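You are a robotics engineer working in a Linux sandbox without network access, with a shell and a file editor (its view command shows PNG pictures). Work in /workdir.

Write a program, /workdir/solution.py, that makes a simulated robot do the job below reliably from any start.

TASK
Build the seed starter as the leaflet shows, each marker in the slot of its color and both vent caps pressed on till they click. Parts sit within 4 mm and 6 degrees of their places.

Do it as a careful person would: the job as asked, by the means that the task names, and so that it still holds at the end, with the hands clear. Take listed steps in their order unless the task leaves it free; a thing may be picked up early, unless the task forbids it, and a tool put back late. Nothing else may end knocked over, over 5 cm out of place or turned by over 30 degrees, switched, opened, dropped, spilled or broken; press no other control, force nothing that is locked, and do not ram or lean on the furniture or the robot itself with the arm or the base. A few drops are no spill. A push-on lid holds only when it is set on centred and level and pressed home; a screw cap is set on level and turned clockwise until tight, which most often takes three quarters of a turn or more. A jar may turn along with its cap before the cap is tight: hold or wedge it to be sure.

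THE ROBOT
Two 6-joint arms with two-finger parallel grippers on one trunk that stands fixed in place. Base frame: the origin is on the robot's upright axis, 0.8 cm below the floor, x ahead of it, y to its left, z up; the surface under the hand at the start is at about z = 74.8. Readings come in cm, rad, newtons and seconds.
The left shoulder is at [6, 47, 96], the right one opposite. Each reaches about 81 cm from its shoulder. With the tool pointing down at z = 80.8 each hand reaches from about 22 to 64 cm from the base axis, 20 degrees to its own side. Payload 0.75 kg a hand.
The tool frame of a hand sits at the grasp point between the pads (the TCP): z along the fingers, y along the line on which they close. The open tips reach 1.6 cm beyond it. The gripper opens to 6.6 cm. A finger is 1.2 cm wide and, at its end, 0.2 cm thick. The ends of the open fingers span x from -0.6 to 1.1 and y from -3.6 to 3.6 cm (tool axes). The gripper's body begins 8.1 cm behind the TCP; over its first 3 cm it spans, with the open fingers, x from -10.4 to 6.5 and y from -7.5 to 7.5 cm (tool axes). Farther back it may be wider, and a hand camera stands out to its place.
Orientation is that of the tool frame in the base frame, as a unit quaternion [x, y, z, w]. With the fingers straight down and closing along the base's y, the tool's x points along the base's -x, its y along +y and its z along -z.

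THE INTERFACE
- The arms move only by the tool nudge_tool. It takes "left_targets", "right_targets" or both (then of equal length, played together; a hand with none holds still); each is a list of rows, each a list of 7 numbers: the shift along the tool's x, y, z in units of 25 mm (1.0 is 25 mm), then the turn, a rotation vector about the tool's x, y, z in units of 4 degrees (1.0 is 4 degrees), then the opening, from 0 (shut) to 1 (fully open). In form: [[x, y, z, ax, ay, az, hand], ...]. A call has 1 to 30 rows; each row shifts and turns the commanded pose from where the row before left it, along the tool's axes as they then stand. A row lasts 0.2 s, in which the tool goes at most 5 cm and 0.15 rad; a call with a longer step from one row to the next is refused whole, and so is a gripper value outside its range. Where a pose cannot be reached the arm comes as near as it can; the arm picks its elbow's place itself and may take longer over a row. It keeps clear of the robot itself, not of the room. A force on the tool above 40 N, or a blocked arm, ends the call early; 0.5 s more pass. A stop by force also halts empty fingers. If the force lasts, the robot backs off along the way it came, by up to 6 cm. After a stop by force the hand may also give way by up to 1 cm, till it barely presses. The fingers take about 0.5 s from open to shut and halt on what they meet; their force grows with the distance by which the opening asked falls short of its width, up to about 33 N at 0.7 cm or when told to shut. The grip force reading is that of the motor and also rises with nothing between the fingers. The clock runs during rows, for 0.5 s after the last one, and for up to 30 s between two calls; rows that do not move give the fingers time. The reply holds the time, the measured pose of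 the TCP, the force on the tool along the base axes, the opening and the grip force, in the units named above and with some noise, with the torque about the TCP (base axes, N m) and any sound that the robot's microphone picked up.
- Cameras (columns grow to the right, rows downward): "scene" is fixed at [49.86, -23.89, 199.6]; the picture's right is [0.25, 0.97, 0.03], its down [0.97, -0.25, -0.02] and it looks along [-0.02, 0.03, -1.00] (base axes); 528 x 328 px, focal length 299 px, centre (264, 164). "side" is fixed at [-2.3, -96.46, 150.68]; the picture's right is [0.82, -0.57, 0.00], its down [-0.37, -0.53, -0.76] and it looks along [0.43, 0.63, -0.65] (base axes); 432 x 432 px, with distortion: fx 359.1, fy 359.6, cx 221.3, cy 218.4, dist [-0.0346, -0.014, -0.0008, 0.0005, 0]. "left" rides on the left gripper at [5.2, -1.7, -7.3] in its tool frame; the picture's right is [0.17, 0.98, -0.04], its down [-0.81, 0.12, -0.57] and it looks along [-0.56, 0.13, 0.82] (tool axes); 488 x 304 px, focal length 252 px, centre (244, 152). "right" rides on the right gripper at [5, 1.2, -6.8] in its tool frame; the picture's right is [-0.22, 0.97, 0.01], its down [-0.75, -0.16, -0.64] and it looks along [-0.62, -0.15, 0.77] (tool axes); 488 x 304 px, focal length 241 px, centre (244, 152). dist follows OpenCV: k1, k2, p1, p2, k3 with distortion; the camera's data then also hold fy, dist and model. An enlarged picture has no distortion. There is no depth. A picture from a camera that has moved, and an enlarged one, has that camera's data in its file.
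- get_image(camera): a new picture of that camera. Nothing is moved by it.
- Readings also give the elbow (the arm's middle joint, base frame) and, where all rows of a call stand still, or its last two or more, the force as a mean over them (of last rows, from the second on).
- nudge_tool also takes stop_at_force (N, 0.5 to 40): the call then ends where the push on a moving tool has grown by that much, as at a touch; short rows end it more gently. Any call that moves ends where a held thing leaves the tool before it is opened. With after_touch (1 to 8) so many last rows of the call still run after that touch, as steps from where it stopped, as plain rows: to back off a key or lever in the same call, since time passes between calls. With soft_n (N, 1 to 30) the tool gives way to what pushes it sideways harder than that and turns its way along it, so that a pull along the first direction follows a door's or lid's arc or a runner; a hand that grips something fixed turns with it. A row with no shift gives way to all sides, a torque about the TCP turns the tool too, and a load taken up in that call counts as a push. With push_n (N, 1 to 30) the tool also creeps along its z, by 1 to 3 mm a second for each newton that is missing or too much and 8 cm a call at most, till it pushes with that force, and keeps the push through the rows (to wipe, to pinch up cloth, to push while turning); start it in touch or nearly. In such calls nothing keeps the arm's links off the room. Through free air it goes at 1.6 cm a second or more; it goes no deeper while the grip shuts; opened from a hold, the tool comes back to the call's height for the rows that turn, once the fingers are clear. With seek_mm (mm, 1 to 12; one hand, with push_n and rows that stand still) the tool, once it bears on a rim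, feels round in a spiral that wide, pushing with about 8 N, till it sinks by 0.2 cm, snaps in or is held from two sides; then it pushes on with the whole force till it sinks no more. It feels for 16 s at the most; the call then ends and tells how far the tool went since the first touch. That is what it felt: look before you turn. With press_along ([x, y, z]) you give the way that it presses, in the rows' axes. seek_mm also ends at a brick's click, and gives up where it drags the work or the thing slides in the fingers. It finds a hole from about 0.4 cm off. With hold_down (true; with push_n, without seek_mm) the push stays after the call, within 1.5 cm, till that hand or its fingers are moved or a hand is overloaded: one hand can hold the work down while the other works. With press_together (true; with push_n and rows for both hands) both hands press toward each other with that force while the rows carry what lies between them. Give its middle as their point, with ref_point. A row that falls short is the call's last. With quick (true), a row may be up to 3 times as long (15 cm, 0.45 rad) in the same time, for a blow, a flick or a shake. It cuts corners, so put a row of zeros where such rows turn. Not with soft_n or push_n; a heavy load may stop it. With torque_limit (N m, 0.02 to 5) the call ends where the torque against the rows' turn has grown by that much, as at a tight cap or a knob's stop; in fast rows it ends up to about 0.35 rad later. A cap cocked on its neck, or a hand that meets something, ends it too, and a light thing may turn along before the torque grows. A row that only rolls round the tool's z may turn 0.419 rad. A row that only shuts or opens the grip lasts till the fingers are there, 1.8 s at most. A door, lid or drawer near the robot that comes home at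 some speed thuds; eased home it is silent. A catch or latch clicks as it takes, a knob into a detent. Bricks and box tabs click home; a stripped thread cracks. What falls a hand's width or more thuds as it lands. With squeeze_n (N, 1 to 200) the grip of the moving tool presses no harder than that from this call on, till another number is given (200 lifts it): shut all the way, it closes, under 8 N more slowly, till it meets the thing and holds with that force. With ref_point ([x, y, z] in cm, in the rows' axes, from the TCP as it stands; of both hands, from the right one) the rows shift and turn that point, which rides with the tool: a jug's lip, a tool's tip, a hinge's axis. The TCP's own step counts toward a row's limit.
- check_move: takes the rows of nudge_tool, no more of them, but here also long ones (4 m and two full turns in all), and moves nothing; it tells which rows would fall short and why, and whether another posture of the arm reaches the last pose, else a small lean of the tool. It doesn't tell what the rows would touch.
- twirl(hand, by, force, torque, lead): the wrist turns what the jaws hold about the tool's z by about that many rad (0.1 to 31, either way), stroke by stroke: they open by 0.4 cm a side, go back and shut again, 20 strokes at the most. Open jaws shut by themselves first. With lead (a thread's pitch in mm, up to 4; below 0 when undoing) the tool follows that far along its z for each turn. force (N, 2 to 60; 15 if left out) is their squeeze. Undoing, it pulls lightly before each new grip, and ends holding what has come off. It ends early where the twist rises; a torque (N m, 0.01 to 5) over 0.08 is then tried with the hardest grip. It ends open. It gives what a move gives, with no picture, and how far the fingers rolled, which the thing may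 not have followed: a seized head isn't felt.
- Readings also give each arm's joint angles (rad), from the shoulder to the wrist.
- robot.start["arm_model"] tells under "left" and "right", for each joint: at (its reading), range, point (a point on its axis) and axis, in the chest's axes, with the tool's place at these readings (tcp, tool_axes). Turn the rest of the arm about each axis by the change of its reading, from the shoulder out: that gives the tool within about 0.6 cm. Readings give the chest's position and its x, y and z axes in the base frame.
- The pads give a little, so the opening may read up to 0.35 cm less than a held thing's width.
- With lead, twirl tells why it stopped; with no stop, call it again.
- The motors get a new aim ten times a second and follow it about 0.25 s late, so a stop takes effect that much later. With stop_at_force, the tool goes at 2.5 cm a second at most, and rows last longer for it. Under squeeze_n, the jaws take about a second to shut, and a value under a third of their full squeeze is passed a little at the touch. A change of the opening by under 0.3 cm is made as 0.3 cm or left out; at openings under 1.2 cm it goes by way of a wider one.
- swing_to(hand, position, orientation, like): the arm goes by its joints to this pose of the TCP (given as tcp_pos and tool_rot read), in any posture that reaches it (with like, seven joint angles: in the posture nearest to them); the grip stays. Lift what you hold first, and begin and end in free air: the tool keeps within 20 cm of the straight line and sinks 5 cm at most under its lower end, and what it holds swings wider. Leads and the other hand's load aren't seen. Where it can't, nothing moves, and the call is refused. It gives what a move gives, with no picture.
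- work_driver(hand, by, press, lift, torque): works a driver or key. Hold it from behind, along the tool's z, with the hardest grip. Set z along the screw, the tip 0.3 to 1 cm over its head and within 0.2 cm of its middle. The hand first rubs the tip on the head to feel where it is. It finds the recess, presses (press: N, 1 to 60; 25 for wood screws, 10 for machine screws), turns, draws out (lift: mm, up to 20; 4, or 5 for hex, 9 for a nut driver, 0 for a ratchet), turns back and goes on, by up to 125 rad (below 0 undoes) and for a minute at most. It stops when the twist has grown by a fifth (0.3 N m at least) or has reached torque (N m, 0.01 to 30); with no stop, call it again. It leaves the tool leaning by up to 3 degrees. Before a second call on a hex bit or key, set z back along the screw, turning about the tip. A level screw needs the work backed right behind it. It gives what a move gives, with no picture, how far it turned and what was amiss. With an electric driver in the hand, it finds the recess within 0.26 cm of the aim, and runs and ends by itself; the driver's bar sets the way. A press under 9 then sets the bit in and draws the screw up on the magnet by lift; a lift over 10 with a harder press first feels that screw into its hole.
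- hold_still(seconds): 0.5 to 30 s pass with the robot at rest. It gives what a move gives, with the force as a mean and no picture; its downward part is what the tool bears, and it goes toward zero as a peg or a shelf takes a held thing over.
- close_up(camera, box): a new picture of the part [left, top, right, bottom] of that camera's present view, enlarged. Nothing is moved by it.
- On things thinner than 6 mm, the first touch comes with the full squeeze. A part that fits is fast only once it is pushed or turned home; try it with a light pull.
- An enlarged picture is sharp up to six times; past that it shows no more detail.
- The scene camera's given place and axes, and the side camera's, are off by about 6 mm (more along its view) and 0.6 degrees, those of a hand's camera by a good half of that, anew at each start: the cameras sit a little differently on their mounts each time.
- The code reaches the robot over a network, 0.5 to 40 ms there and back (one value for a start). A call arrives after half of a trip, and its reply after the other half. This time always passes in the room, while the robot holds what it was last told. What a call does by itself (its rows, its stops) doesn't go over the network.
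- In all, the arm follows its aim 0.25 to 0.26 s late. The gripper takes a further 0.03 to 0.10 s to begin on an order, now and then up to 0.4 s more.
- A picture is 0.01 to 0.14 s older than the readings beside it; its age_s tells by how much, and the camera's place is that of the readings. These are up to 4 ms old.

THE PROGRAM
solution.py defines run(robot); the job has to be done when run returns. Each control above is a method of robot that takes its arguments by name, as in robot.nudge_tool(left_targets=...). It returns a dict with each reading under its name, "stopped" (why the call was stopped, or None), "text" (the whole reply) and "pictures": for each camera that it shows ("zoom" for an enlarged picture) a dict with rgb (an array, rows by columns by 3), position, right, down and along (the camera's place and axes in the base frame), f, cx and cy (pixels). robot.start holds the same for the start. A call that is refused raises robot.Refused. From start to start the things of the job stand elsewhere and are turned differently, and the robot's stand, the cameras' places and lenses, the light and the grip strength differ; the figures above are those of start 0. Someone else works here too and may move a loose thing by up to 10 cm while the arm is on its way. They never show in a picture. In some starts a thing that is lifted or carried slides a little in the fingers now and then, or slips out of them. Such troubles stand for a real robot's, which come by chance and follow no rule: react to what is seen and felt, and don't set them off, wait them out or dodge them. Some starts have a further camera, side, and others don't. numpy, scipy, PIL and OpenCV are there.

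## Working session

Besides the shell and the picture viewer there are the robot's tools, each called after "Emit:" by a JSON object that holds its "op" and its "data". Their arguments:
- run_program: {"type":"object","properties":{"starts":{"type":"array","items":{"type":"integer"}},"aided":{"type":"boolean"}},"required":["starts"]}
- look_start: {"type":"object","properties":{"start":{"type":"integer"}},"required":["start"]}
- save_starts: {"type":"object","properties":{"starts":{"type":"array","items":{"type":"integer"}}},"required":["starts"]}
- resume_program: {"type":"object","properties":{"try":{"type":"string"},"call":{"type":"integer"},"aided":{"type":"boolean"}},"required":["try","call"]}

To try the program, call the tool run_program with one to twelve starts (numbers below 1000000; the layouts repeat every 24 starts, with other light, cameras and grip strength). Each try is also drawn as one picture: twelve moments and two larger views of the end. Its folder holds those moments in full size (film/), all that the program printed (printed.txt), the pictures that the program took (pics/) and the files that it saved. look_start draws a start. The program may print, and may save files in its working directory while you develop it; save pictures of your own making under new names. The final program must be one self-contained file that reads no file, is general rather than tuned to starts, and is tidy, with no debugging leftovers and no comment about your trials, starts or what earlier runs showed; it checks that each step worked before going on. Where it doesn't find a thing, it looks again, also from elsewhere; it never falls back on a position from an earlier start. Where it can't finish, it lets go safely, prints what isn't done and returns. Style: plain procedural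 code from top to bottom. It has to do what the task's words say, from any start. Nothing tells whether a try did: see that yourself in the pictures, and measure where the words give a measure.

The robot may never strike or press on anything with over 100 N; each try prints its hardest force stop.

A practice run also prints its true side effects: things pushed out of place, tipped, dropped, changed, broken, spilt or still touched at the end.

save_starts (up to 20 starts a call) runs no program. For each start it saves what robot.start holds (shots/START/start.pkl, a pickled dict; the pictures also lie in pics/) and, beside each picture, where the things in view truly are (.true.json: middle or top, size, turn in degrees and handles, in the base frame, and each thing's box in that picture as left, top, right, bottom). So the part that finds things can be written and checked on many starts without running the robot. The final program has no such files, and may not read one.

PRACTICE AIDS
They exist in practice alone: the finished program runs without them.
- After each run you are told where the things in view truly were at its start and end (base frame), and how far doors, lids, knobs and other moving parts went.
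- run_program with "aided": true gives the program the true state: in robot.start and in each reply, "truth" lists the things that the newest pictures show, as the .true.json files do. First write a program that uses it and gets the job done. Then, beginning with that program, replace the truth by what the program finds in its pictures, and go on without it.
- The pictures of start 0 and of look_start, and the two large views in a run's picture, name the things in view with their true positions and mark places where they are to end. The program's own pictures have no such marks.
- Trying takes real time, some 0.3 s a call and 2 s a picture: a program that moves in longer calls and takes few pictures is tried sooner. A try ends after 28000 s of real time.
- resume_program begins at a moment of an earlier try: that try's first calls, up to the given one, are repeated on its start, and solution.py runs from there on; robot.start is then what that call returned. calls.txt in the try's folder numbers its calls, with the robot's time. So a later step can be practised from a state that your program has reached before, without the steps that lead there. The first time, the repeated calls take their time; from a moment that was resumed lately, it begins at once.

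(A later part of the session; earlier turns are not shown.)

Emit:
{"op": "run_program", "data": {"starts": [152,153,154,155,156,157]}}

```text
start 152: the program ran to its end; ended at 3138 s after 3076 calls; force stops 0; side effects: none; picture: runs/099_start152/film.png
truly, at the start (base frame, cm): water reservoir middle [48.0, 0.6, 75.2], turned 70.0 degrees; deck leg middle [66.0, -8.4, 76.2], turned 91.0 degrees; deck leg middle [63.1, -4.1, 76.2], turned -112.0 degrees; deck leg middle [45.3, -23.3, 76.2], turned 169.0 degrees; deck leg middle [27.2, -15.4, 76.2], turned 146.0 degrees; pot deck middle [67.1, 29.0, 75.0], turned 174.0 degrees; sown pot middle [31.7, 18.9, 76.7], turned -94.0 degrees; tomato marker middle [28.8, -34.2, 77.2], turned -103.0 degrees; sown pot middle [49.8, 26.7, 76.7], turned 62.0 degrees; squash marker middle [32.0, -22.7, 77.2], turned -106.0 degrees; sown pot middle [34.4, 8.6, 76.7], turned 105.0 degrees; basil marker middle [26.6, -41.9, 77.2], turned -106.0 degrees; sown pot middle [36.1, 31.1, 76.7], turned 0.0 degrees; carrot marker middle [31.0, -26.6, 77.2], turned -106.0 degrees; sown pot middle [39.8, 20.6, 76.7], turned -75.0 degrees; radish marker middle [27.7, -38.0, 77.2], turned -106.0 degrees
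truly, at the end (base frame, cm): water reservoir middle [38.6, -0.5, 75.2], turned 69.0 degrees; deck leg middle [39.1, 10.3, 76.6], turned 150.0 degrees; deck leg middle [45.4, 7.9, 76.6], turned -120.0 degrees; deck leg middle [38.0, -11.2, 76.6], turned 169.0 degrees; deck leg middle [31.7, -8.8, 76.6], turned 133.0 degrees; pot deck middle [38.5, -0.5, 79.2], turned 68.0 degrees; sown pot middle [41.8, -1.8, 77.1], turned -103.0 degrees; tomato marker middle [30.0, -4.1, 81.1], turned -112.0 degrees; sown pot middle [35.4, 0.9, 77.1], turned -103.0 degrees; squash marker middle [32.4, 1.9, 81.1], turned -112.0 degrees; sown pot middle [39.3, -7.8, 77.1], turned 95.0 degrees; basil marker middle [34.4, 8.1, 81.1], turned 68.0 degrees; sown pot middle [32.9, -5.1, 77.1], turned -31.0 degrees; carrot marker middle [42.3, -9.0, 81.1], turned -112.0 degrees; sown pot middle [37.8, 6.9, 77.1], turned -101.0 degrees; radish marker middle [44.7, -3.0, 81.1], turned -112.0 degrees
Not done: the orange marker leans too far

start 153: the program ran to its end; ended at 1247 s after 922 calls; force stops 0; side effects: none; picture: runs/099_start153/film.png
truly, at the start (base frame, cm): water reservoir middle [47.6, 3.0, 76.3], turned -86.0 degrees; deck leg middle [56.2, -13.7, 77.4], turned 132.0 degrees; deck leg middle [37.0, -15.0, 77.4], turned 42.0 degrees; deck leg middle [35.8, -41.0, 77.4], turned -75.0 degrees; deck leg middle [65.5, -13.5, 77.4], turned -98.0 degrees; pot deck middle [50.6, 46.3, 76.1], turned 88.0 degrees; sown pot middle [29.9, 34.6, 77.9], turned -52.0 degrees; tomato marker middle [43.7, -32.3, 78.4], turned -89.0 degrees; sown pot middle [64.4, 23.1, 77.9], turned 136.0 degrees; squash marker middle [43.6, -19.5, 78.4], turned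 -89.0 degrees; sown pot middle [31.8, 18.8, 77.9], turned 7.0 degrees; basil marker middle [43.5, -40.8, 78.4], turned -89.0 degrees; sown pot middle [43.8, 24.6, 77.9], turned 79.0 degrees; carrot marker middle [43.6, -23.7, 78.4], turned -89.0 degrees; sown pot middle [66.1, 2.4, 77.9], turned 167.0 degrees; radish marker middle [43.5, -36.6, 78.4], turned -89.0 degrees
truly, at the end (base frame, cm): water reservoir middle [40.3, 0.2, 76.3], turned -98.0 degrees; deck leg middle [38.2, 11.6, 77.8], turned 161.0 degrees; deck leg middle [35.2, -10.2, 77.8], turned 36.0 degrees; deck leg middle [42.5, -11.2, 77.8], turned -161.0 degrees; deck leg middle [45.5, 10.6, 77.8], turned -65.0 degrees; pot deck middle [40.3, 0.1, 80.5], turned 82.0 degrees; sown pot middle [37.5, 7.6, 78.3], turned -62.0 degrees; tomato marker middle [32.1, -5.8, 82.6], turned -100.0 degrees; sown pot middle [35.5, -6.3, 78.3], turned 109.0 degrees; squash marker middle [33.0, 1.1, 82.6], turned -98.0 degrees; sown pot middle [45.0, 6.5, 78.3], turned 17.0 degrees; basil marker middle [34.2, 7.9, 82.6], turned 82.0 degrees; sown pot middle [44.0, -0.4, 78.3], turned 71.0 degrees; carrot marker middle [46.6, -7.7, 82.6], turned -99.0 degrees; sown pot middle [43.0, -7.1, 78.3], turned -178.0 degrees; radish marker middle [47.6, -0.8, 82.6], turned 82.0 degrees
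Not done: 2 x cap not built in

start 154: the program ran to its end; ended at 1701 s after 1222 calls; force stops 0; side effects: none; picture: runs/099_start154/film.png
truly, at the start (base frame, cm): water reservoir middle [53.7, -4.3, 75.9], turned 5.0 degrees; deck leg middle [28.1, -4.4, 77.0], turned 173.0 degrees; deck leg middle [46.1, -35.0, 77.0], turned -37.0 degrees; deck leg middle [58.5, -19.6, 77.0], turned -146.0 degrees; deck leg middle [43.4, -42.3, 77.0], turned -15.0 degrees; pot deck middle [58.5, 38.0, 75.7], turned -114.0 degrees; sown pot middle [41.1, 45.4, 77.5], turned -17.0 degrees; tomato marker middle [35.0, -34.9, 78.0], turned -89.0 degrees; sown pot middle [35.8, 20.8, 77.5], turned 112.0 degrees; squash marker middle [34.8, -22.7, 78.0], turned -89.0 degrees; sown pot middle [50.7, 10.8, 77.5], turned 56.0 degrees; sown pot middle [35.7, 33.2, 77.5], turned 33.0 degrees; carrot marker middle [34.9, -26.7, 78.0], turned -89.0 degrees; sown pot middle [35.4, 10.6, 77.5], turned -76.0 degrees; radish marker middle [34.8, -38.9, 78.0], turned -89.0 degrees; sown pot middle [27.3, 15.5, 77.5], turned -134.0 degrees
truly, at the end (base frame, cm): water reservoir middle [36.0, -6.4, 75.9], turned -85.0 degrees; deck leg middle [38.4, 4.4, 77.4], turned 87.0 degrees; deck leg middle [31.5, 3.7, 77.4], turned 33.0 degrees; deck leg middle [40.4, -16.5, 77.4], turned -157.0 degrees; deck leg middle [33.5, -17.1, 77.4], turned -21.0 degrees; pot deck middle [36.0, -6.3, 80.0], turned 95.0 degrees; sown pot middle [31.8, 0.1, 77.9], turned -40.0 degrees; tomato marker middle [29.7, -13.5, 81.9], turned -81.0 degrees; sown pot middle [32.5, -6.6, 77.9], turned 105.0 degrees; squash marker middle [29.1, -6.9, 81.9], turned -87.0 degrees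; sown pot middle [39.4, -6.0, 77.9], turned 76.0 degrees; sown pot middle [38.9, 0.7, 77.9], turned 36.0 degrees; carrot marker middle [43.5, -12.2, 81.9], turned -85.0 degrees; sown pot middle [40.1, -12.5, 77.9], turned -99.0 degrees; radish marker middle [42.9, -5.7, 81.9], turned -84.0 degrees; sown pot middle [33.1, -13.2, 77.9], turned -40.0 degrees
The seed starter is built.

start 155: the program ran to its end; ended at 2028 s after 1872 calls; force stops 0; side effects: none; picture: runs/099_start155/film.png
truly, at the start (base frame, cm): water reservoir middle [44.3, -4.0, 75.5], turned 3.0 degrees; deck leg middle [48.6, -23.9, 76.5], turned 99.0 degrees; deck leg middle [64.3, 2.9, 76.5], turned 52.0 degrees; deck leg middle [46.3, -30.0, 76.5], turned 64.0 degrees; deck leg middle [46.8, -37.6, 76.5], turned -124.0 degrees; pot deck middle [53.4, 34.9, 75.3], turned 112.0 degrees; sown pot middle [29.5, 16.4, 77.0], turned -175.0 degrees; tomato marker middle [37.9, -23.7, 77.5], turned -82.0 degrees; sown pot middle [39.0, 17.5, 77.0], turned -45.0 degrees; squash marker middle [37.3, -19.7, 77.5], turned -82.0 degrees; sown pot middle [39.4, 35.5, 77.0], turned 154.0 degrees; basil marker middle [39.9, -39.5, 77.5], turned -82.0 degrees; sown pot middle [28.9, 29.9, 77.0], turned 49.0 degrees; carrot marker middle [39.3, -35.5, 77.5], turned 98.0 degrees; sown pot middle [41.2, 29.2, 77.0], turned -70.0 degrees; radish marker middle [39.1, -31.5, 77.5], turned 98.0 degrees
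truly, at the end (base frame, cm): water reservoir middle [39.3, -1.5, 75.5], turned 47.0 degrees; deck leg middle [34.8, -11.3, 76.9], turned 100.0 degrees; deck leg middle [43.8, 8.3, 76.9], turned 2.0 degrees; deck leg middle [29.8, -6.7, 76.9], turned 84.0 degrees; deck leg middle [48.8, 3.7, 76.9], turned -51.0 degrees; pot deck middle [39.4, -1.5, 79.5], turned 47.0 degrees; sown pot middle [36.9, 0.9, 77.4], turned -175.0 degrees; tomato marker middle [30.0, -1.5, 81.4], turned -136.0 degrees; sown pot middle [46.4, 0.9, 77.4], turned -57.0 degrees; squash marker middle [34.4, 3.2, 81.4], turned -136.0 degrees; sown pot middle [32.6, -3.8, 77.4], turned 110.0 degrees; basil marker middle [38.8, 7.9, 81.4], turned -132.0 degrees; sown pot middle [41.3, 5.5, 77.4], turned 19.0 degrees; carrot marker middle [40.0, -10.9, 81.4], turned 47.0 degrees; sown pot middle [41.8, -3.8, 77.4], turned -73.0 degrees; radish marker middle [44.4, -6.1, 81.4], turned 47.0 degrees
The seed starter is built.

start 156: the program ran to its end; ended at 3133 s after 3260 calls; force stops 0; side effects: none; picture: runs/099_start156/film.png
truly, at the start (base frame, cm): water reservoir middle [43.6, 2.5, 75.3], turned 78.0 degrees; deck leg middle [57.3, 0.2, 76.4], turned 120.0 degrees; deck leg middle [22.7, -40.8, 76.4], turned 55.0 degrees; deck leg middle [26.4, -6.7, 76.4], turned 32.0 degrees; deck leg middle [35.2, -15.2, 76.4], turned 79.0 degrees; pot deck middle [69.5, 40.8, 75.2], turned -92.0 degrees; sown pot middle [49.2, 31.6, 76.9], turned -20.0 degrees; tomato marker middle [27.0, -25.6, 77.4], turned -101.0 degrees; sown pot middle [51.0, 43.1, 76.9], turned 33.0 degrees; squash marker middle [29.3, -13.6, 77.4], turned -101.0 degrees; sown pot middle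 [52.3, 18.8, 76.9], turned 134.0 degrees; basil marker middle [25.2, -33.6, 77.4], turned -101.0 degrees; sown pot middle [36.4, 27.0, 76.9], turned -125.0 degrees; carrot marker middle [28.6, -17.6, 77.4], turned -101.0 degrees; sown pot middle [45.6, 21.4, 76.9], turned 49.0 degrees; radish marker middle [26.0, -29.6, 77.4], turned -101.0 degrees
truly, at the end (base frame, cm): water reservoir middle [40.7, 0.0, 75.3], turned 73.0 degrees; deck leg middle [40.5, 11.0, 76.8], turned 135.0 degrees; deck leg middle [41.0, -11.1, 76.8], turned 117.0 degrees; deck leg middle [47.2, 8.9, 76.8], turned -26.0 degrees; deck leg middle [34.3, -9.0, 76.8], turned 80.0 degrees; pot deck middle [40.7, 0.0, 79.4], turned -107.0 degrees; sown pot middle [44.2, -1.1, 77.3], turned -27.0 degrees; tomato marker middle [49.6, 4.1, 81.3], turned -107.0 degrees; sown pot middle [35.4, -5.2, 77.3], turned -2.0 degrees; squash marker middle [47.2, -2.0, 81.3], turned -107.0 degrees; sown pot middle [37.4, 1.0, 77.3], turned 28.0 degrees; basil marker middle [45.2, -8.3, 81.3], turned 73.0 degrees; sown pot middle [46.1, 5.2, 77.3], turned -128.0 degrees; carrot marker middle [35.8, 8.5, 81.3], turned -107.0 degrees; sown pot middle [42.1, -7.3, 77.3], turned 45.0 degrees; radish marker middle [33.9, 2.2, 81.3], turned -107.0 degrees
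Not done: the lime marker leans too far

start 157: the program ran to its end; ended at 1798 s after 1423 calls; force stops 0; side effects: none; picture: runs/099_start157/film.png
truly, at the start (base frame, cm): water reservoir middle [41.1, -14.9, 74.7], turned -106.0 degrees; deck leg middle [23.4, -32.4, 75.7], turned 53.0 degrees; deck leg middle [23.6, -35.8, 75.7], turned -65.0 degrees; deck leg middle [54.9, -16.7, 75.7], turned -100.0 degrees; deck leg middle [56.6, -19.5, 75.7], turned -71.0 degrees; pot deck middle [64.0, 17.3, 74.5], turned 108.0 degrees; sown pot middle [43.3, 10.4, 76.2], turned -73.0 degrees; tomato marker middle [28.1, -40.6, 76.6], turned -97.0 degrees; sown pot middle [40.2, 30.2, 76.2], turned 10.0 degrees; squash marker middle [29.5, -28.8, 76.6], turned -97.0 degrees; sown pot middle [35.8, 17.2, 76.2], turned 19.0 degrees; basil marker middle [26.9, -48.4, 76.6], turned -97.0 degrees; sown pot middle [61.6, -12.8, 76.2], turned -80.0 degrees; carrot marker middle [29.1, -32.8, 76.6], turned -97.0 degrees; sown pot middle [32.3, 5.9, 76.2], turned -119.0 degrees; radish marker middle [27.3, -44.5, 76.6], turned -97.0 degrees
truly, at the end (base frame, cm): water reservoir middle [34.1, -11.5, 74.7], turned -100.0 degrees; deck leg middle [39.2, -2.1, 76.1], turned 17.0 degrees; deck leg middle [35.7, -22.0, 76.1], turned -126.0 degrees; deck leg middle [29.0, -20.8, 76.1], turned -126.0 degrees; deck leg middle [32.5, -0.9, 76.1], turned -21.0 degrees; pot deck middle [34.2, -11.4, 78.6], turned 80.0 degrees; sown pot middle [30.8, -10.7, 76.5], turned -73.0 degrees; tomato marker middle [26.4, -16.5, 80.5], turned -98.0 degrees; sown pot middle [29.7, -17.0, 76.5], turned -55.0 degrees; squash marker middle [27.5, -10.2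, 80.5], turned -101.0 degrees; sown pot middle [32.0, -4.4, 76.5], turned 9.0 degrees; basil marker middle [28.7, -3.9, 80.5], turned 78.0 degrees; sown pot middle [36.5, -18.2, 76.5], turned -91.0 degrees; carrot marker middle [39.7, -18.9, 80.5], turned -98.0 degrees; sown pot middle [37.6, -12.0, 76.5], turned -163.0 degrees; radish marker middle [40.8, -12.6, 80.5], turned -101.0 degrees
The seed starter is built.
```

```bash
cd /workdir && ls runs/099_start153 runs/099_start153/film && ls runs/099_start153/pics | wc -l && ls runs/099_start153/pics | tail -30 && tail -40 runs/099_start153/calls.txt | cut -c1-200; cat runs/099_start153/printed.txt
```

```text
runs/099_start153:
calls.txt
film
film.png
pics
printed.txt
solution.py

runs/099_start153/film:
00_0s.png
01_36s.png
02_77s.png
03_107s.png
04_185s.png
05_310s.png
06_389s.png
07_552s.png
08_684s.png
09_847s.png
10_1160s.png
11_1247s.png
866
957_zoom.json
957_zoom.png
958_zoom.json
958_zoom.png
959_zoom.json
959_zoom.png
960_zoom.json
960_zoom.png
961_zoom.json
961_zoom.png
962_zoom.json
962_zoom.png
963_zoom.json
963_zoom.png
964_zoom.json
964_zoom.png
965_zoom.json
965_zoom.png
966_zoom.json
966_zoom.png
967_zoom.json
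967_zoom.png
968_zoom.json
968_zoom.png
969_zoom.json
969_zoom.png
970_zoom.json
970_zoom.png
971_zoom.json
971_zoom.png
883 1238.0 s close_up
884 1238.0 s close_up
885 1238.0 s close_up
886 1238.1 s close_up
887 1240.0 s close_up
888 1240.0 s close_up
889 1240.1 s close_up
890 1240.1 s close_up
891 1240.1 s close_up
892 1240.2 s close_up
893 1240.2 s close_up
894 1240.2 s close_up
895 1240.3 s close_up
896 1242.1 s close_up
897 1242.2 s close_up
898 1242.2 s close_up
899 1242.2 s close_up
900 1242.2 s close_up
901 1242.3 s close_up
902 1242.3 s close_up
903 1242.3 s close_up
904 1242.4 s close_up
905 1244.4 s close_up
906 1244.4 s close_up
907 1244.5 s close_up
908 1244.5 s close_up
909 1244.5 s close_up
910 1244.5 s close_up
911 1244.6 s close_up
912 1244.6 s close_up
913 1244.6 s close_up
914 1246.5 s close_up
915 1246.5 s close_up
916 1246.6 s close_up
917 1246.6 s close_up
918 1246.6 s close_up
919 1246.7 s close_up
920 1246.7 s close_up
921 1246.7 s close_up
922 1246.8 s close_up
Not done: 2 x cap not built in
```

View /workdir/runs/099_start153/film.png

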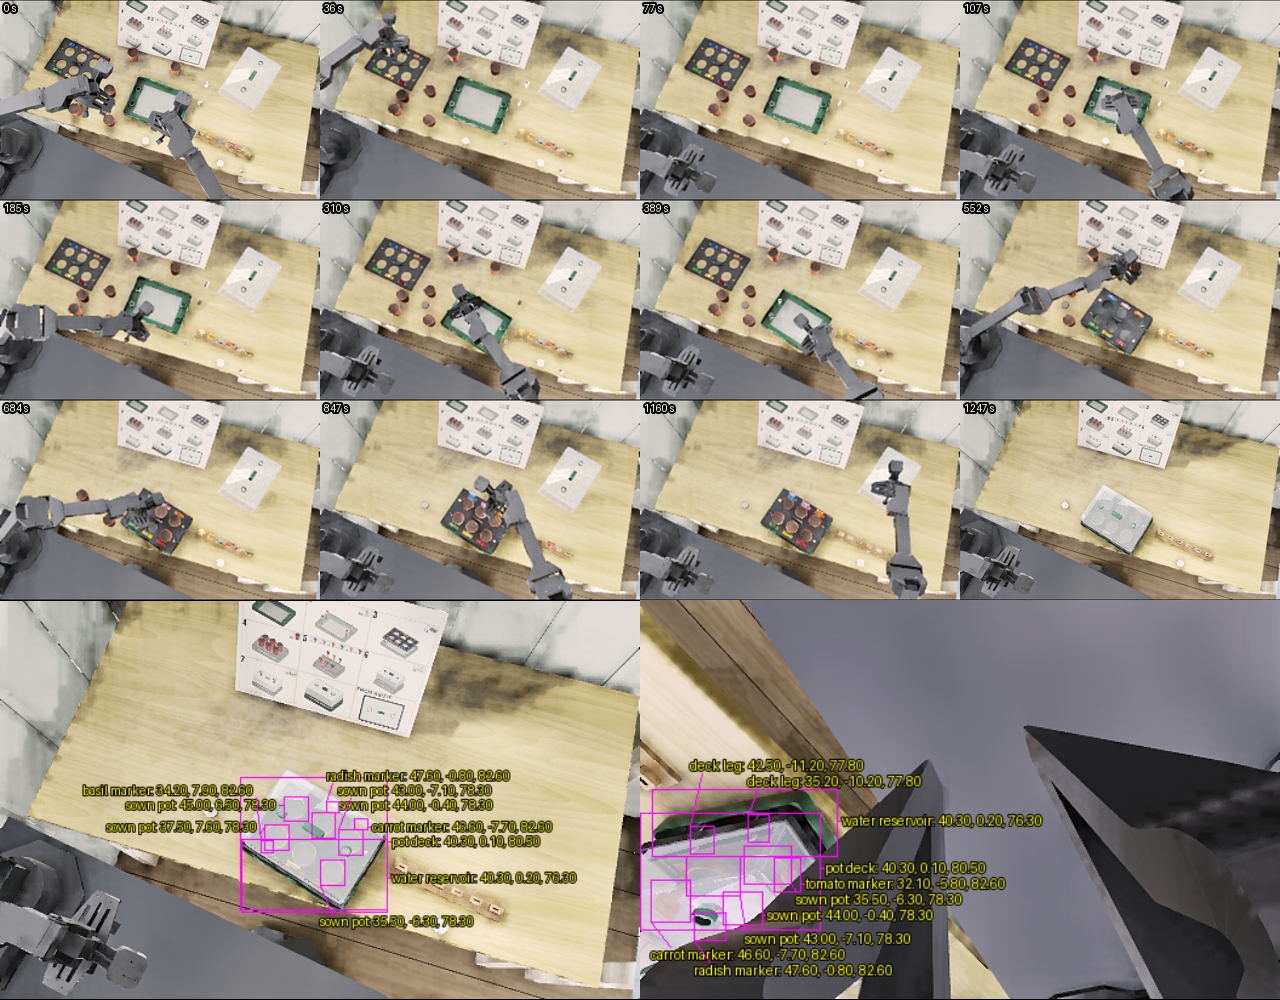

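```bash
cd /workdir && sed -n 1735,2230p solution.py
```

```text
# ---------------------------------------------------------------- taking and setting parts

SQUEEZE = {"pot": 20}
# How far above its seat a part may come to rest and still be in, how often it is tried in one grip, and the offsets of one try after another.
GAPS = {"leg": 0.4, "deck": 0.35, "pot": 2.6, "marker": 0.7, "dome": 0.22, "cap": 0.4}
TRIES = {"leg": 11, "deck": 11, "pot": 9, "marker": 17, "dome": 6, "cap": 11}
SCATTER = 0.1 * np.array([(0, 0), (0, 0), (1, 0), (-1, 0), (0, 0.8), (0, -0.8), (0, 0), (2, 0), (-2, 0), (1, 0.8), (-1, -0.8),
                          (-1, 0.8), (1, -0.8), (3, 0), (-3, 0), (0, 1.6), (0, -1.6)])
# Seconds on the robot's clock after which the dome is set on and left on, however the markers stand.
PATIENCE = 3000
STIFFNESS = np.array([43, 280, 227, 10, 80, 10]) * 100.0


def spot(world, arm, thing, radius):
    """Measure a loose thing with the hand's camera. Tells whether it is there."""
    T, kind = thing["pose"], thing["kind"]
    round_one = kind in AMOUNTS and tilt_of(T) < 0.2
    rise, tilt = (radius, radius / 10) if thing.get("fallen") else (0.3 if kind in LARGE else 0.12, 0.006)
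    slack = (radius, radius, rise, tilt, tilt, 0.002 if round_one else 0.08)
    picture, shape = look(world, arm)[0], shape_of(world, thing)
    for model, least in [(shape, 0.45), (shiny(shape), 0.65)] if radius > 1 else [(shiny(shape), 0.35 if kind in LARGE else 0.45)]:
        if kind == "marker" and not is_lying(thing):
            found = locate_marker(picture, showing(world, thing), T, *((1.5, 1.5) if radius > 1 else (0, 0.75)))
        else:
            turns = np.linspace(-0.04, 0.04, 5) * radius if kind in LARGE else (0.0,)
            pivot = pose(carry(T, (kind in ("pot", "marker")) * 4 * UP))
            found = locate_best(picture, model, T, slack, (radius / 3, radius), turns=turns, pivot=pivot)
        if found["share"] > least:
            thing["pose"] = found["pose"]
            return True
    return False


def discard(world, thing):
    world["vacant"].append(thing["pose"])
    forget(world, thing)


def examine(world, thing):
    """Have a hand look at a small fallen thing from the side, since its height and slant hardly show from above."""
    middle = middle_of(world, thing)
    views = np.array([hand_pose(middle[:3, 3], yaw, lean) @ pose((-1.5, 0, -8)) for yaw in np.arange(0, 6.2, 0.26) for lean in (0.2, 0.5)])
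    views[:, 2, 3] += (1 - headroom(height_maps(world)[2], views, np.vstack([HAND_BODY, finger_points(FULL_OPENING)]))).clip(0)
    costs = np.array([strain(arm, views).clip(0, 5) + shortfall(arm, views) + abs(views[:, :3, 0] @ middle[:3, 2]) for arm in world["arms"]])
    arm, found = world["arms"][costs.min(1).argmin()], {"share": 0}
    arm["opening"] = FULL_OPENING
    if travel(world, arm, views[costs.min(0).argmin()]):
        picture, ray = look(world, arm)[0], (world["scene"]["place"] - middle)[:3, 3]
        starts = [pose(ray / ray[2] * rise) @ middle @ swivel(pitch, 0) for rise in np.arange(-4, 1.6, 0.5)
                  for pitch in ((-0.4, -0.2, 0, 0.2, 0.4) if thing["kind"] == "marker" else (0,)) if middle[2, 3] + rise > world["table"] - 0.2]
        shape, slack = shape_of(world, thing), (0.25, 0.25, 0.3, 0.1, 0.1, 0.05)
        found = max((locate([picture], shape, T @ inv(middle) @ thing["pose"], slack, 0.5, pivot=pose(T[:3, 3])) for T in starts), key=merit)
    if found["share"] < 0.5:
        discard(world, thing)
        return
    thing["pose"] = found["pose"]
    keep_above_table(world, thing)
    world["things"] = [other for other in world["things"] if other is thing or other.get("colour", "") != thing.get("colour")]
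    world["racked"] = [colour for colour in world["racked"] if colour != thing.get("colour")]


def holding(arm, give=0.6):
    return arm["width"] > max(arm["gauge"] - give, 0.25 * arm["gauge"])


def has_slid(arm):
    """Whether the load has moved in the fingers since it was measured, which shows in their opening."""
    return bool(arm["load"]) and abs(arm["width"] - arm["width seen"]) > 0.015


def clicked(arm):
    return arm["sounds"][-1:] not in ([], ["pop"])


def inspect_load(world, arm, pictures, sunk=False):
    """Measure how the load sits in the fingers; from then on it hides what lies behind it in these pictures."""
    tool, shape = tool_at(arm), shiny((showing if sunk else shape_of)(world, arm["load"]))
    pinch, slack = tool @ pose(PINCH), np.array([0.08, 0.025, 0.06, 0.012, 0.05, 0.012])
    found = locate(pictures, shape, tool @ arm["hold"], slack, pivot=pinch)
    if arm["load"]["kind"] != "marker":
        slid = locate(pictures, shape, tool @ arm["hold"], 5 * slack, 1.2, np.arange(-0.4, 0.41, 0.05), 1, pinch)
        gain = 1.15 if arm["load"]["kind"] == "pot" else 1.4
        found = slid if slid["share"] > 0.65 and slid["count"] * slid["share"] > gain * found["count"] * found["share"] else found
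    elif not sunk:
        swung = [locate(pictures, shape, pinch @ swivel(turn, 1) @ pose(-PINCH) @ arm["hold"], slack, pivot=pinch)
                 for turn in np.arange(-0.56, 0.6, 0.08)]
        found = max([found] + [other for other in swung if merit(other) > 1.05 * merit(found) + 2], key=merit)
    if found["share"] > 0.4:
        arm["hold"] = inv(tool) @ found["pose"]
    arm["width seen"] = arm["width"]
    for picture in pictures:
        hide(picture, shape, tool @ arm["hold"])


def relax(arm):
    """Let the motors aim at where the joints are, so that the hand presses on nothing."""
    arm["direction"] = 0
    send(arm, [arm["q"] + lead(arm, arm["q"], 0)] * 2)


def press(arm, force):
    """Aim the motors so far beyond where the joints are that the pinch bears down with this force."""
    nudged = carry_all(forward(arm, arm["q"] + 1e-3 * np.eye(6)), PINCH[None])[:, 0]
    give = -force * (nudged - carry(forward(arm, arm["q"]), PINCH))[:, 2] / 1e-3 / STIFFNESS
    aim = arm["q"] + lead(arm, arm["q"], np.clip(give / 0.004, -1, 1)) + give
    return send(arm, [*np.linspace(arm["aim"], aim, 7)[1:], aim])


def let_go(world, arm):
    """Open the jaws and back off; the load is noted where it was held. Jaws that are hemmed in are eased upward first."""
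    thing, width = arm["load"], jaw_width(arm)
    relax(arm)
    if thing:
        thing["pose"], arm["load"] = tool_at(arm) @ arm["hold"], None
        world["things"].append(thing)
    for _ in range(3):
        set_grip(arm, width + 1.2)
        if arm["width"] > arm["opening"] - 0.3:
            break
        set_grip(arm, arm["width"])
        glide(arm, raised(tool_at(arm), 1))
    glide(arm, tool_at(arm) @ HOVER)
    return thing


def side_views(world, arm, tool, asides):
    """Tool poses beside this one, from which the camera sees what is between the jaws from the side."""
    heights, points = height_maps(world)[1], hand_points(world, arm)
    views = [tool @ pose((0, aside, -abs(aside) / 3)) for aside in asides]
    views = [raised(view, max(0, 0.8 - headroom(heights, view, points))) for view in views]
    return [view for view in views if np.isfinite(strain(arm, view))] or [tool]


def pick(world, plan):
    arm, thing, grip = plan["arm"], plan["thing"], plan["grip"]
    arm["opening"] = min(plan["width"] + 1.8, FULL_OPENING)
    asides = (4, -4, 2, -2) if thing["kind"] == "marker" and not is_lying(thing) else ()
    if not travel(world, arm, side_views(world, arm, thing["pose"] @ grip @ HOVER, asides)[0]):
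        return False
    for distance, radius in ((1.8, 2.0), (0.0, 0.5)):
        if not spot(world, arm, thing, radius):
            world["vacant"].append(thing["pose"])
            if not (built_on(world, thing) or thing.get("fallen")):
                forget(world, thing)
            return False
        if asides and distance:
            glide(arm, thing["pose"] @ grip @ HOVER)
        settle(arm, thing["pose"] @ grip @ pose(-distance * UP), 0.2 + distance / 10)
    if thing["kind"] == "marker" and is_lying(thing):
        press(arm, 4)
    set_grip(arm, 0.0, SQUEEZE.get(thing["kind"], 200))
    arm["gauge"] = plan["width"]
    if not holding(arm) or arm["width"] > arm["gauge"] + 0.3:
        let_go(world, arm)
        return False
    hold = inv(tool_at(arm)) @ thing["pose"]
    arm.update(load=thing, sounds=[], hold=pose(-carry(hold @ grip, PINCH) * [0, 1, 0]) @ hold)
    forget(world, thing)
    thing["fallen"] = False
    world["racked"] = [colour for colour in world["racked"] if colour != thing.get("colour")]
    return True


def best_turn(world, arm, T, lift):
    """Among the poses that are like T for the load, the one to which this arm can best bring it as it is held."""
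    options = T @ symmetries(arm["load"]["kind"])
    poses = options @ inv(arm["hold"])
    cost = hand_cost(arm, height_maps(world), poses, arm["gauge"] + 0.8, lift).clip(0, 20) + 20 * shortfall(arm, poses)
    return options[(cost + size(turn_of(inv(tool_at(arm)) @ poses)) / 10).argmin()]


def set_down(world, arm, T):
    """Stand the load on the table."""
    T = best_turn(world, arm, T, 3)
    if not (travel(world, arm, raised(T, 1.5) @ inv(arm["hold"])) and holding(arm, np.inf)):
        return False
    inspect_load(world, arm, look(world, arm))
    settle(arm, raised(T, 1) @ inv(arm["hold"]), 0.3)
    shift(arm, -(gap_to(arm, T) + 0.25) * UP)
    let_go(world, arm)["pose"] = T
    return True


def mouth_shape(world, thing):
    makers = {"leg": socket_shape, "pot": hole_shape, "cap": ring_shape}
    shape = slot_shape(thing["colour"]) if thing["kind"] == "marker" else makers[thing["kind"]]()
    return moved(shape, flat(0, 0, -SEATS[thing["kind"]][2] * world["scale"]), world["scale"])


def spot_host(world, picture, host, seat):
    """Measure with a hand's camera the part that has this seat. Gives its level pose as that arm sees it, or None."""
    T = pose_of(host)
    hide_built(world, picture, host)
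    found = locate_best(picture, with_pots(world, host), T, (1, 1, 0.2, 0.008, 0.008, 0.03), (0, 0.6, 1.5), pivot=T @ pose(seat[:3, 3]))
    return flat(*carry(found["pose"], seat[:3, 3]), yaw_of(found["pose"])) @ pose(-seat[:3, 3]) if found["share"] > 0.4 else None


def seat_from_hand(world, arm, host, seat, sunk=False):
    """Measure a small load and its seat with the hand's camera. Gives the seat's pose as this arm sees it, or None."""
    thing = arm["load"]
    wide, near = look(world, arm, carry(pose_of(host) @ seat, (SEATS[thing["kind"]][3] + 0.8) * UP))
    unscreened = dict(near, screens=[])
    inspect_load(world, arm, [wide, near], sunk)
    T = spot_host(world, wide, host, seat)
    if T is None:
        return None
    put(host, raised(T, (pose_of(host) - T)[2, 3]))
    hide_built(world, near, host)
    mouth = mouth_shape(world, thing)
    found = locate([near], mouth, T @ seat, (0.1, 0.1, 0.04, 0.001, 0.001, 0.003))
    target = found["pose"] if found["share"] > 0.5 else T @ seat
    gaping = sunk and thing["kind"] == "marker" and locate([unscreened], mouth[-1:], target, [0.001] * 6)["share"] > 0.6
    return None if gaping else target


def scout(world, plan):
    """A large part will hide its seat from the hand that holds it, so that hand has a look at the seat beforehand."""
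    arm, host = plan["arm"], host_for(world, plan["thing"]["kind"])
    views = raised(plan["place"] @ symmetries(plan["thing"]["kind"]) @ plan["grip"], 2) @ HOVER
    view = views[strain(arm, views).argmin()]
    view = next((T for T in (view @ pose((4, 0, -5)), view @ pose((2, 0, -2))) if np.isfinite(strain(arm, T))), view)
    T = spot_host(world, look(world, arm)[0], host, np.eye(4)) if travel(world, arm, view) else None
    arm["offset"] = np.eye(4) if T is None else T @ inv(pose_of(host))


def seat_from_above(world, arm, host, seat):
    """Measure a large load, and make sure from above that its seat has stayed. Gives the seat's pose as this arm sees it, or None."""
    inspect_load(world, arm, look(world, arm))
    held, before = tool_at(arm) @ arm["hold"], pose_of(host)
    picture = look_down(world, arm, before[:3, 3])
    hide(picture, [dict(part, corners=part["corners"] * 1.04) for part in shape_of(world, arm["load"])], held)
    if not recheck(world, picture, host):
        return None
    if apart(before, pose_of(host)) < (0.8 if host["kind"] == "deck" else 0.4):
        put(host, before)
    return arm["offset"] @ pose_of(host) @ seat


def unveiled(picture):
    """A picture with the contrast of what lies under the dome restored."""
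    return dict(picture, screens=list(picture["screens"]), tones={tone: 4 * likeness(picture, tone) for tone in ("clay", "dark", *COLOURS)})


def seat_through_dome(world, arm, host, seat):
    """Measure the held dome and, through it, the rims of the pots. Gives the seat's pose as this arm sees it."""
    picture = look(world, arm)[0]
    veiled = unveiled(picture)
    inspect_load(world, arm, [picture])
    hide(veiled, [part for part in shape_of(world, arm["load"]) if part["tone"] == "green"], tool_at(arm) @ arm["hold"])
    found = locate_best(veiled, pot_rims(world, host), arm["offset"] @ pose_of(host), (0.4, 0.4, 0.05, 0.002, 0.002, 0.002), (0, 0.7))
    if found["share"] > 0.25:
        arm["offset"] = found["pose"] @ inv(pose_of(host))
    return arm["offset"] @ pose_of(host) @ seat


def gap_to(arm, target):
    return (tool_at(arm) @ arm["hold"] - target)[2, 3]


def feel_in(arm, force):
    """Push down and feel around until the load sinks into its seat."""
    send(arm, [arm["aim"]] * 3, push_n=force, seek_mm=3, press_along=(-tool_at(arm)[2, :3]).tolist())


def miss_of(arm, target):
    return twist(inv(target) @ tool_at(arm) @ arm["hold"])


def home_in(world, arm, foot, mouth, tolerance):
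    """Bring the foot, a pose in the tool's frame, a little way through the mouth.

    The hand comes down again and again along one slanting way, on which no joint turns back, till it stops right over the mouth.
    """
    goal = mouth @ inv(foot)
    reach = carry(goal, -arm["links"][2] * UP) - arm["shoulder"]
    outward = unit(reach * [1, 1, 0])
    sinking = outward * max(0, reach[2]) / size(reach[:2]) - UP
    way, drift = sinking + (outward + np.cross(UP, outward)) / 3, sinking + 0.12 * outward
    if not step_over(world, arm, pose(-1.3 * sinking) @ goal):
        return False
    for attempt, height in enumerate([0.8] + [0.35] * 11):
        start, *path = (angles_for(arm, pose(-height * drift - back * way) @ goal) for back in (0, 0.5, 1, 1, 0.67, 0.33, 0))
        if has_slid(arm) or not follow(arm, path, start=start):
            return False
        left = (tool_at(arm) @ foot - mouth)[:3, 3]
        if size(left + left[2] * drift) < tolerance + 0.005 * attempt and 0.1 < left[2] < 0.6:
            return shift(arm, (left[2] + 0.55) * sinking)
        if attempt > 1 and size(left) > 1.2:
            break
    return False


def lower_into(world, arm, target):
    """Set the load into its seat; if it lands on the rim, feel for the way in. Tells whether it is down."""
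    kind = arm["load"]["kind"]
    depth = SEATS[kind][3] * world["scale"]
    if kind == "dome":
        over = home_in(world, arm, arm["hold"], raised(target, MARKER_HEIGHT * world["scale"] + 0.4), 0.12)
    else:
        over = step_over(world, arm, raised(target, APPROACH[kind]) @ inv(arm["hold"]))
    if not (over and home_in(world, arm, arm["hold"], raised(target, depth), 0.15 if kind == "pot" else 0.055)):
        return False
    if kind == "pot":
        depth -= 0.4
        glide(arm, raised(target, depth - 1.1) @ inv(arm["hold"]), stride=0.7, touching=True)
    if gap_to(arm, target) < depth - 0.25:
        glide(arm, raised(target, DROP.get(kind, 0) - 0.4) @ inv(arm["hold"]), stride=0.7, touching=True)
    for _ in range(0 if kind in ("pot", "marker") else 3):
        level = gap_to(arm, target)
        if holding(arm) and not clicked(arm) and level > GAPS[kind]:
            feel_in(arm, 10)
            if gap_to(arm, target) > level - 0.15:
                break
    return clicked(arm) or gap_to(arm, target) < GAPS[kind]


def slant_of(miss):
    """How far the corners of a large part lie above and below its middle."""
    return abs(miss[3:5]) @ [8.5, 12]


def thread_in(world, arm, host, seat, target, leeway):
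    """Lower the dome step by step, and give up before it would graze the rim of the deck. Tells whether it has got inside that rim."""
    expected = before = np.inf
    for step in range(50):
        if step % 3 == 2 or gap_to(arm, target) < 3:
            target = seat_through_dome(world, arm, host, seat)
        miss = miss_of(arm, target)
        gap, off = miss[2], max(0.7 * abs(miss[0]), abs(miss[1]) + 10 * abs(miss[5]))
        if gap + slant_of(miss) < 0.55 or not holding(arm):
            return True
        if gap > expected + (0.45 if gap < 0.76 else 1.75) or (0.76 < gap < 1.05 and off > leeway):
            break
        depth, trim = 0.5 if gap > 2.4 else 0.25 if gap > 1.6 else 0.13, 0
        if gap > 2.4:
            trim = 0.6 * (angles_for(arm, raised(target, gap) @ inv(arm["hold"])) - arm["q"])
        elif gap > 1.05 and off > 0.06:
            trim = -0.5 * sway(arm, arm["hold"][:3, 3], target[:3, :2] @ miss[:2], miss[5])
        sink(arm, depth, trim)
        sinks_freely = 0.7 < gap < min(4.2, before - 0.06)
        expected, before = (gap if sinks_freely else min(expected, gap)) - depth, gap
    return False


def ease_into(world, arm, host, seat, target):
    """Set the dome down round the markers without jolting the deck; the last bit is done in a light grip. Tells whether it is down."""
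    if not home_in(world, arm, arm["hold"], raised(target, MARKER_HEIGHT * world["scale"] + 1.2), 0.12):
        return False
    for leeway in np.linspace(0.065, 0.12, 12):
        if thread_in(world, arm, host, seat, target, leeway):
            set_grip(arm, 0.0, 4)
            for _ in range(6):
                miss = miss_of(arm, seat_through_dome(world, arm, host, seat))
                if miss[2] - slant_of(miss) < 0.1:
                    break
                sink(arm, 0.09)
            set_grip(arm, arm["gauge"] + 1.2)
            return True
        if gap_to(arm, target) > 1.5:
            break
        glide(arm, *(raised(target, height) @ inv(arm["hold"]) for height in (4.0, 3.4)), stride=0.6)
    return False


def lookout(world, arm, host, seat):
    """A tool pose near the seat at which the load leaves the seat, or the part that has it, in view."""
    thing, target = arm["load"], pose_of(host) @ seat
    goal = raised(target, APPROACH[thing["kind"]]) @ inv(arm["hold"])
    x, y = np.mgrid[-7:7.1, -7:7.1:0.5].reshape(2, -1)
    offsets = carry(swivel(yaw_of(target)), np.c_[x, y, 0 * x])
    options = flat(*offsets.T) @ goal
    cost = strain(arm, options).clip(0, 4) / 4 + shortfall(arm, options) + 0.5 * failed_near(arm, options, 1.5)
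    if thing["kind"] in LARGE:
        cost += size(offsets - 7 * unit((arm["shoulder"] - goal[:3, 3]) * [1, 1, 0])) / 10 - size(offsets).clip(0, 7) / 5
    else:
        view = dict(arm["view"], screens=[])
        hide(view, finger_shape(arm["gauge"], 7.5) + moved(shape_of(world, thing), arm["hold"]), np.eye(4))
        pixels = project(view, carry_all(inv(options) @ target, np.vstack([part["corners"][::3] for part in mouth_shape(world, thing)])))
        shown = np.all([within(view, pixels, 15)] + [outside(screen, pixels) > 6 for screen in view["screens"]], axis=0)
        cost += 0.08 * size(offsets) - shown.mean(1) - 0.05 * (thing["kind"] == "marker") * np.sign(seat[1, 3]) * offsets @ pose_of(host)[:3, 1]
    goal = options[cost.argmin()]
    return raised(goal, max(0, 0.8 - headroom(height_maps(world)[1], goal, hand_points(world, arm))))


def line_up(world, arm, host, seat):
    """Hold the load near its seat and measure both. Gives the seat's pose as this arm sees it, or None."""
    target, measure = None, seat_from_above if arm["load"]["kind"] in LARGE else seat_from_hand
    for _ in range(3):
        before = pose_of(host) @ seat @ inv(arm["hold"])
        if not (holding(arm) and step_over(world, arm, lookout(world, arm, host, seat))):
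            return None
        target = measure(world, arm, host, seat)
        if target is None:
            arm["failures"].append(tool_at(arm))
            recheck(world, look_down(world, arm, pose_of(host)[:3, 3]), host, 12)
        elif apart(before, target @ inv(arm["hold"])) < 1:
            break
    if target is not None and arm["load"]["kind"] == "dome":
        near = all(step_over(world, arm, raised(target, height) @ inv(arm["hold"])) for height in (APPROACH["dome"], APPROACH["dome"] - 1.2))
        target = seat_through_dome(world, arm, host, seat) if near else None
    return target


def fits(kind, miss):
    """Whether a part at this pose, relative to its seat, is down in it."""
    edge = 10 * tilt_of(miss) if kind in LARGE else 0
    return (size(carry(miss, SEATS[kind][3] * UP)[:2]) < (0.5 if kind in ("marker", "cap") else 0.9)
            and miss[2, 3] + edge < (0.42 if kind in LARGE else 0.7) and tilt_of(miss) < 0.2)


def is_seated(world, arm, host, seat, target):
    """Before letting go, make sure by sight that the load is down in its seat, or for a pot, that it will drop into it."""
    kind = arm["load"]["kind"]
    if kind in ("deck", "pot"):
        inspect_load(world, arm, look(world, arm), sunk=True)
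    elif kind == "dome":
        target = seat_through_dome(world, arm, host, seat)
    elif kind == "marker":
        target = seat_from_hand(world, arm, host, seat, sunk=True)
    else:
        return True
    return target is not None and fits(kind, inv(raised(target, 2 * DROP.get(kind, 0))) @ tool_at(arm) @ arm["hold"])


def gapes(world, picture, thing, T):
    """Whether the seat at T shows the edges that this part would hide if it were in."""
    mouth = mouth_shape(world, thing)
    T = locate([picture], mouth, T, (0.1, 0.1, 0.04, 0.001, 0.001, 0.003))["pose"]
    _, pixels, normals, pieces = trace(picture, mouth, T, 2)
    behind = np.any([outside(silhouette(picture, T, part["corners"]), pixels) < -2 for part in showing(world, thing)], axis=0)
    if behind.sum() < 3:
        return True
    gaps, falls = find_edges(picture, mouth, pixels[behind], normals[behind], pieces[behind], 2)
    return np.mean((falls > SHARP_EDGE) & (abs(gaps) < 1.5)) > 0.55


def confirm(world, arm, thing, host, seat):
    """Measure a part that the hand has let go, if need be from more sides. Tells whether it is in this seat.

    Legs and caps may hardly show against what is behind them; then it is enough that their seat is covered.
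    """
    kind, shape, slack = thing["kind"], shiny(showing(world, thing)), (0.3, 0.3, 0.3, 0.04, 0.04, 0.04)
    for view in side_views(world, arm, tool_at(arm), (5, -5, -2.5, 2.5) if kind == "marker" else (0, 3.5, -3.5)):
        if apart(view, tool_at(arm)) > 1 and not glide(arm, view):
            continue
        picture = look(world, arm)[0]
        unscreened = dict(picture, screens=list(picture["screens"]))
        found = max((locate_best(picture, shape, thing["pose"] @ swivel(turn, 0), slack, (0, 0.7, 1.5, 3) if kind in LARGE else (0, 0.7))
                     for turn in ((0, -0.08, 0.08) if kind == "marker" else (0,))), key=merit)
        hide(picture, shape, found["pose"])
        T = arm["offset"] @ pose_of(host) if kind in LARGE else spot_host(world, picture, host, seat)
        if T is not None:
            miss = inv(T @ seat) @ found["pose"]
            seen = found["share"] > 0.52 and fits(kind, miss)
            if not gapes(world, unscreened, thing, T @ seat) if kind in ("leg", "cap") else seen:
                thing["pose"] = found["pose"] if seen else raised(T @ seat, 0.2)
                return True
    return False


def press_home(world, arm, cap, host, seat):
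    """Press a cap with the shut fingertips. Tells whether it has clicked and has not popped off again."""
    opening, lookout_pose = arm["opening"], tool_at(arm)
    for _ in range(3):
        tip = np.array([0.3 - np.clip(5 * lookout_pose[2, 0], -0.5, 0.5), 0, 1.6])
        top = pose(carry(cap["pose"], 1.37 * world["scale"] * UP))
        set_grip(arm, 0.0)
        if home_in(world, arm, pose(tip, -turn_of(lookout_pose)), top, 0.1):
            for force in (8, 13, 18, 23, 28, 32):
                if (force > 8 and clicked(arm)) or not press(arm, force) or carry(tool_at(arm), tip)[2] < top[2, 3] - 1.1:
                    break
        relax(arm)
        glide(arm, raised(tool_at(arm), 1.5))
        arm["opening"] = opening
        glide(arm, lookout_pose)
        if not confirm(world, arm, cap, host, seat) or clicked(arm):
            break
    return clicked(arm)


def has_time(world):
    return all(arm["clock"] < PATIENCE for arm in world["arms"])


def note_fall(world, thing):
    thing["fallen"] = True
    world["dropped"].add(thing["kind"])


def place(world, arm, number):
    """Build the load into the seat with this number. Tells whether that worked."""
    thing, kind = arm["load"], arm["load"]["kind"]
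    host, hold, misses = host_for(world, kind), arm["hold"], 0
    for attempt, (x, y) in enumerate(SCATTER[:TRIES[kind]]):
```

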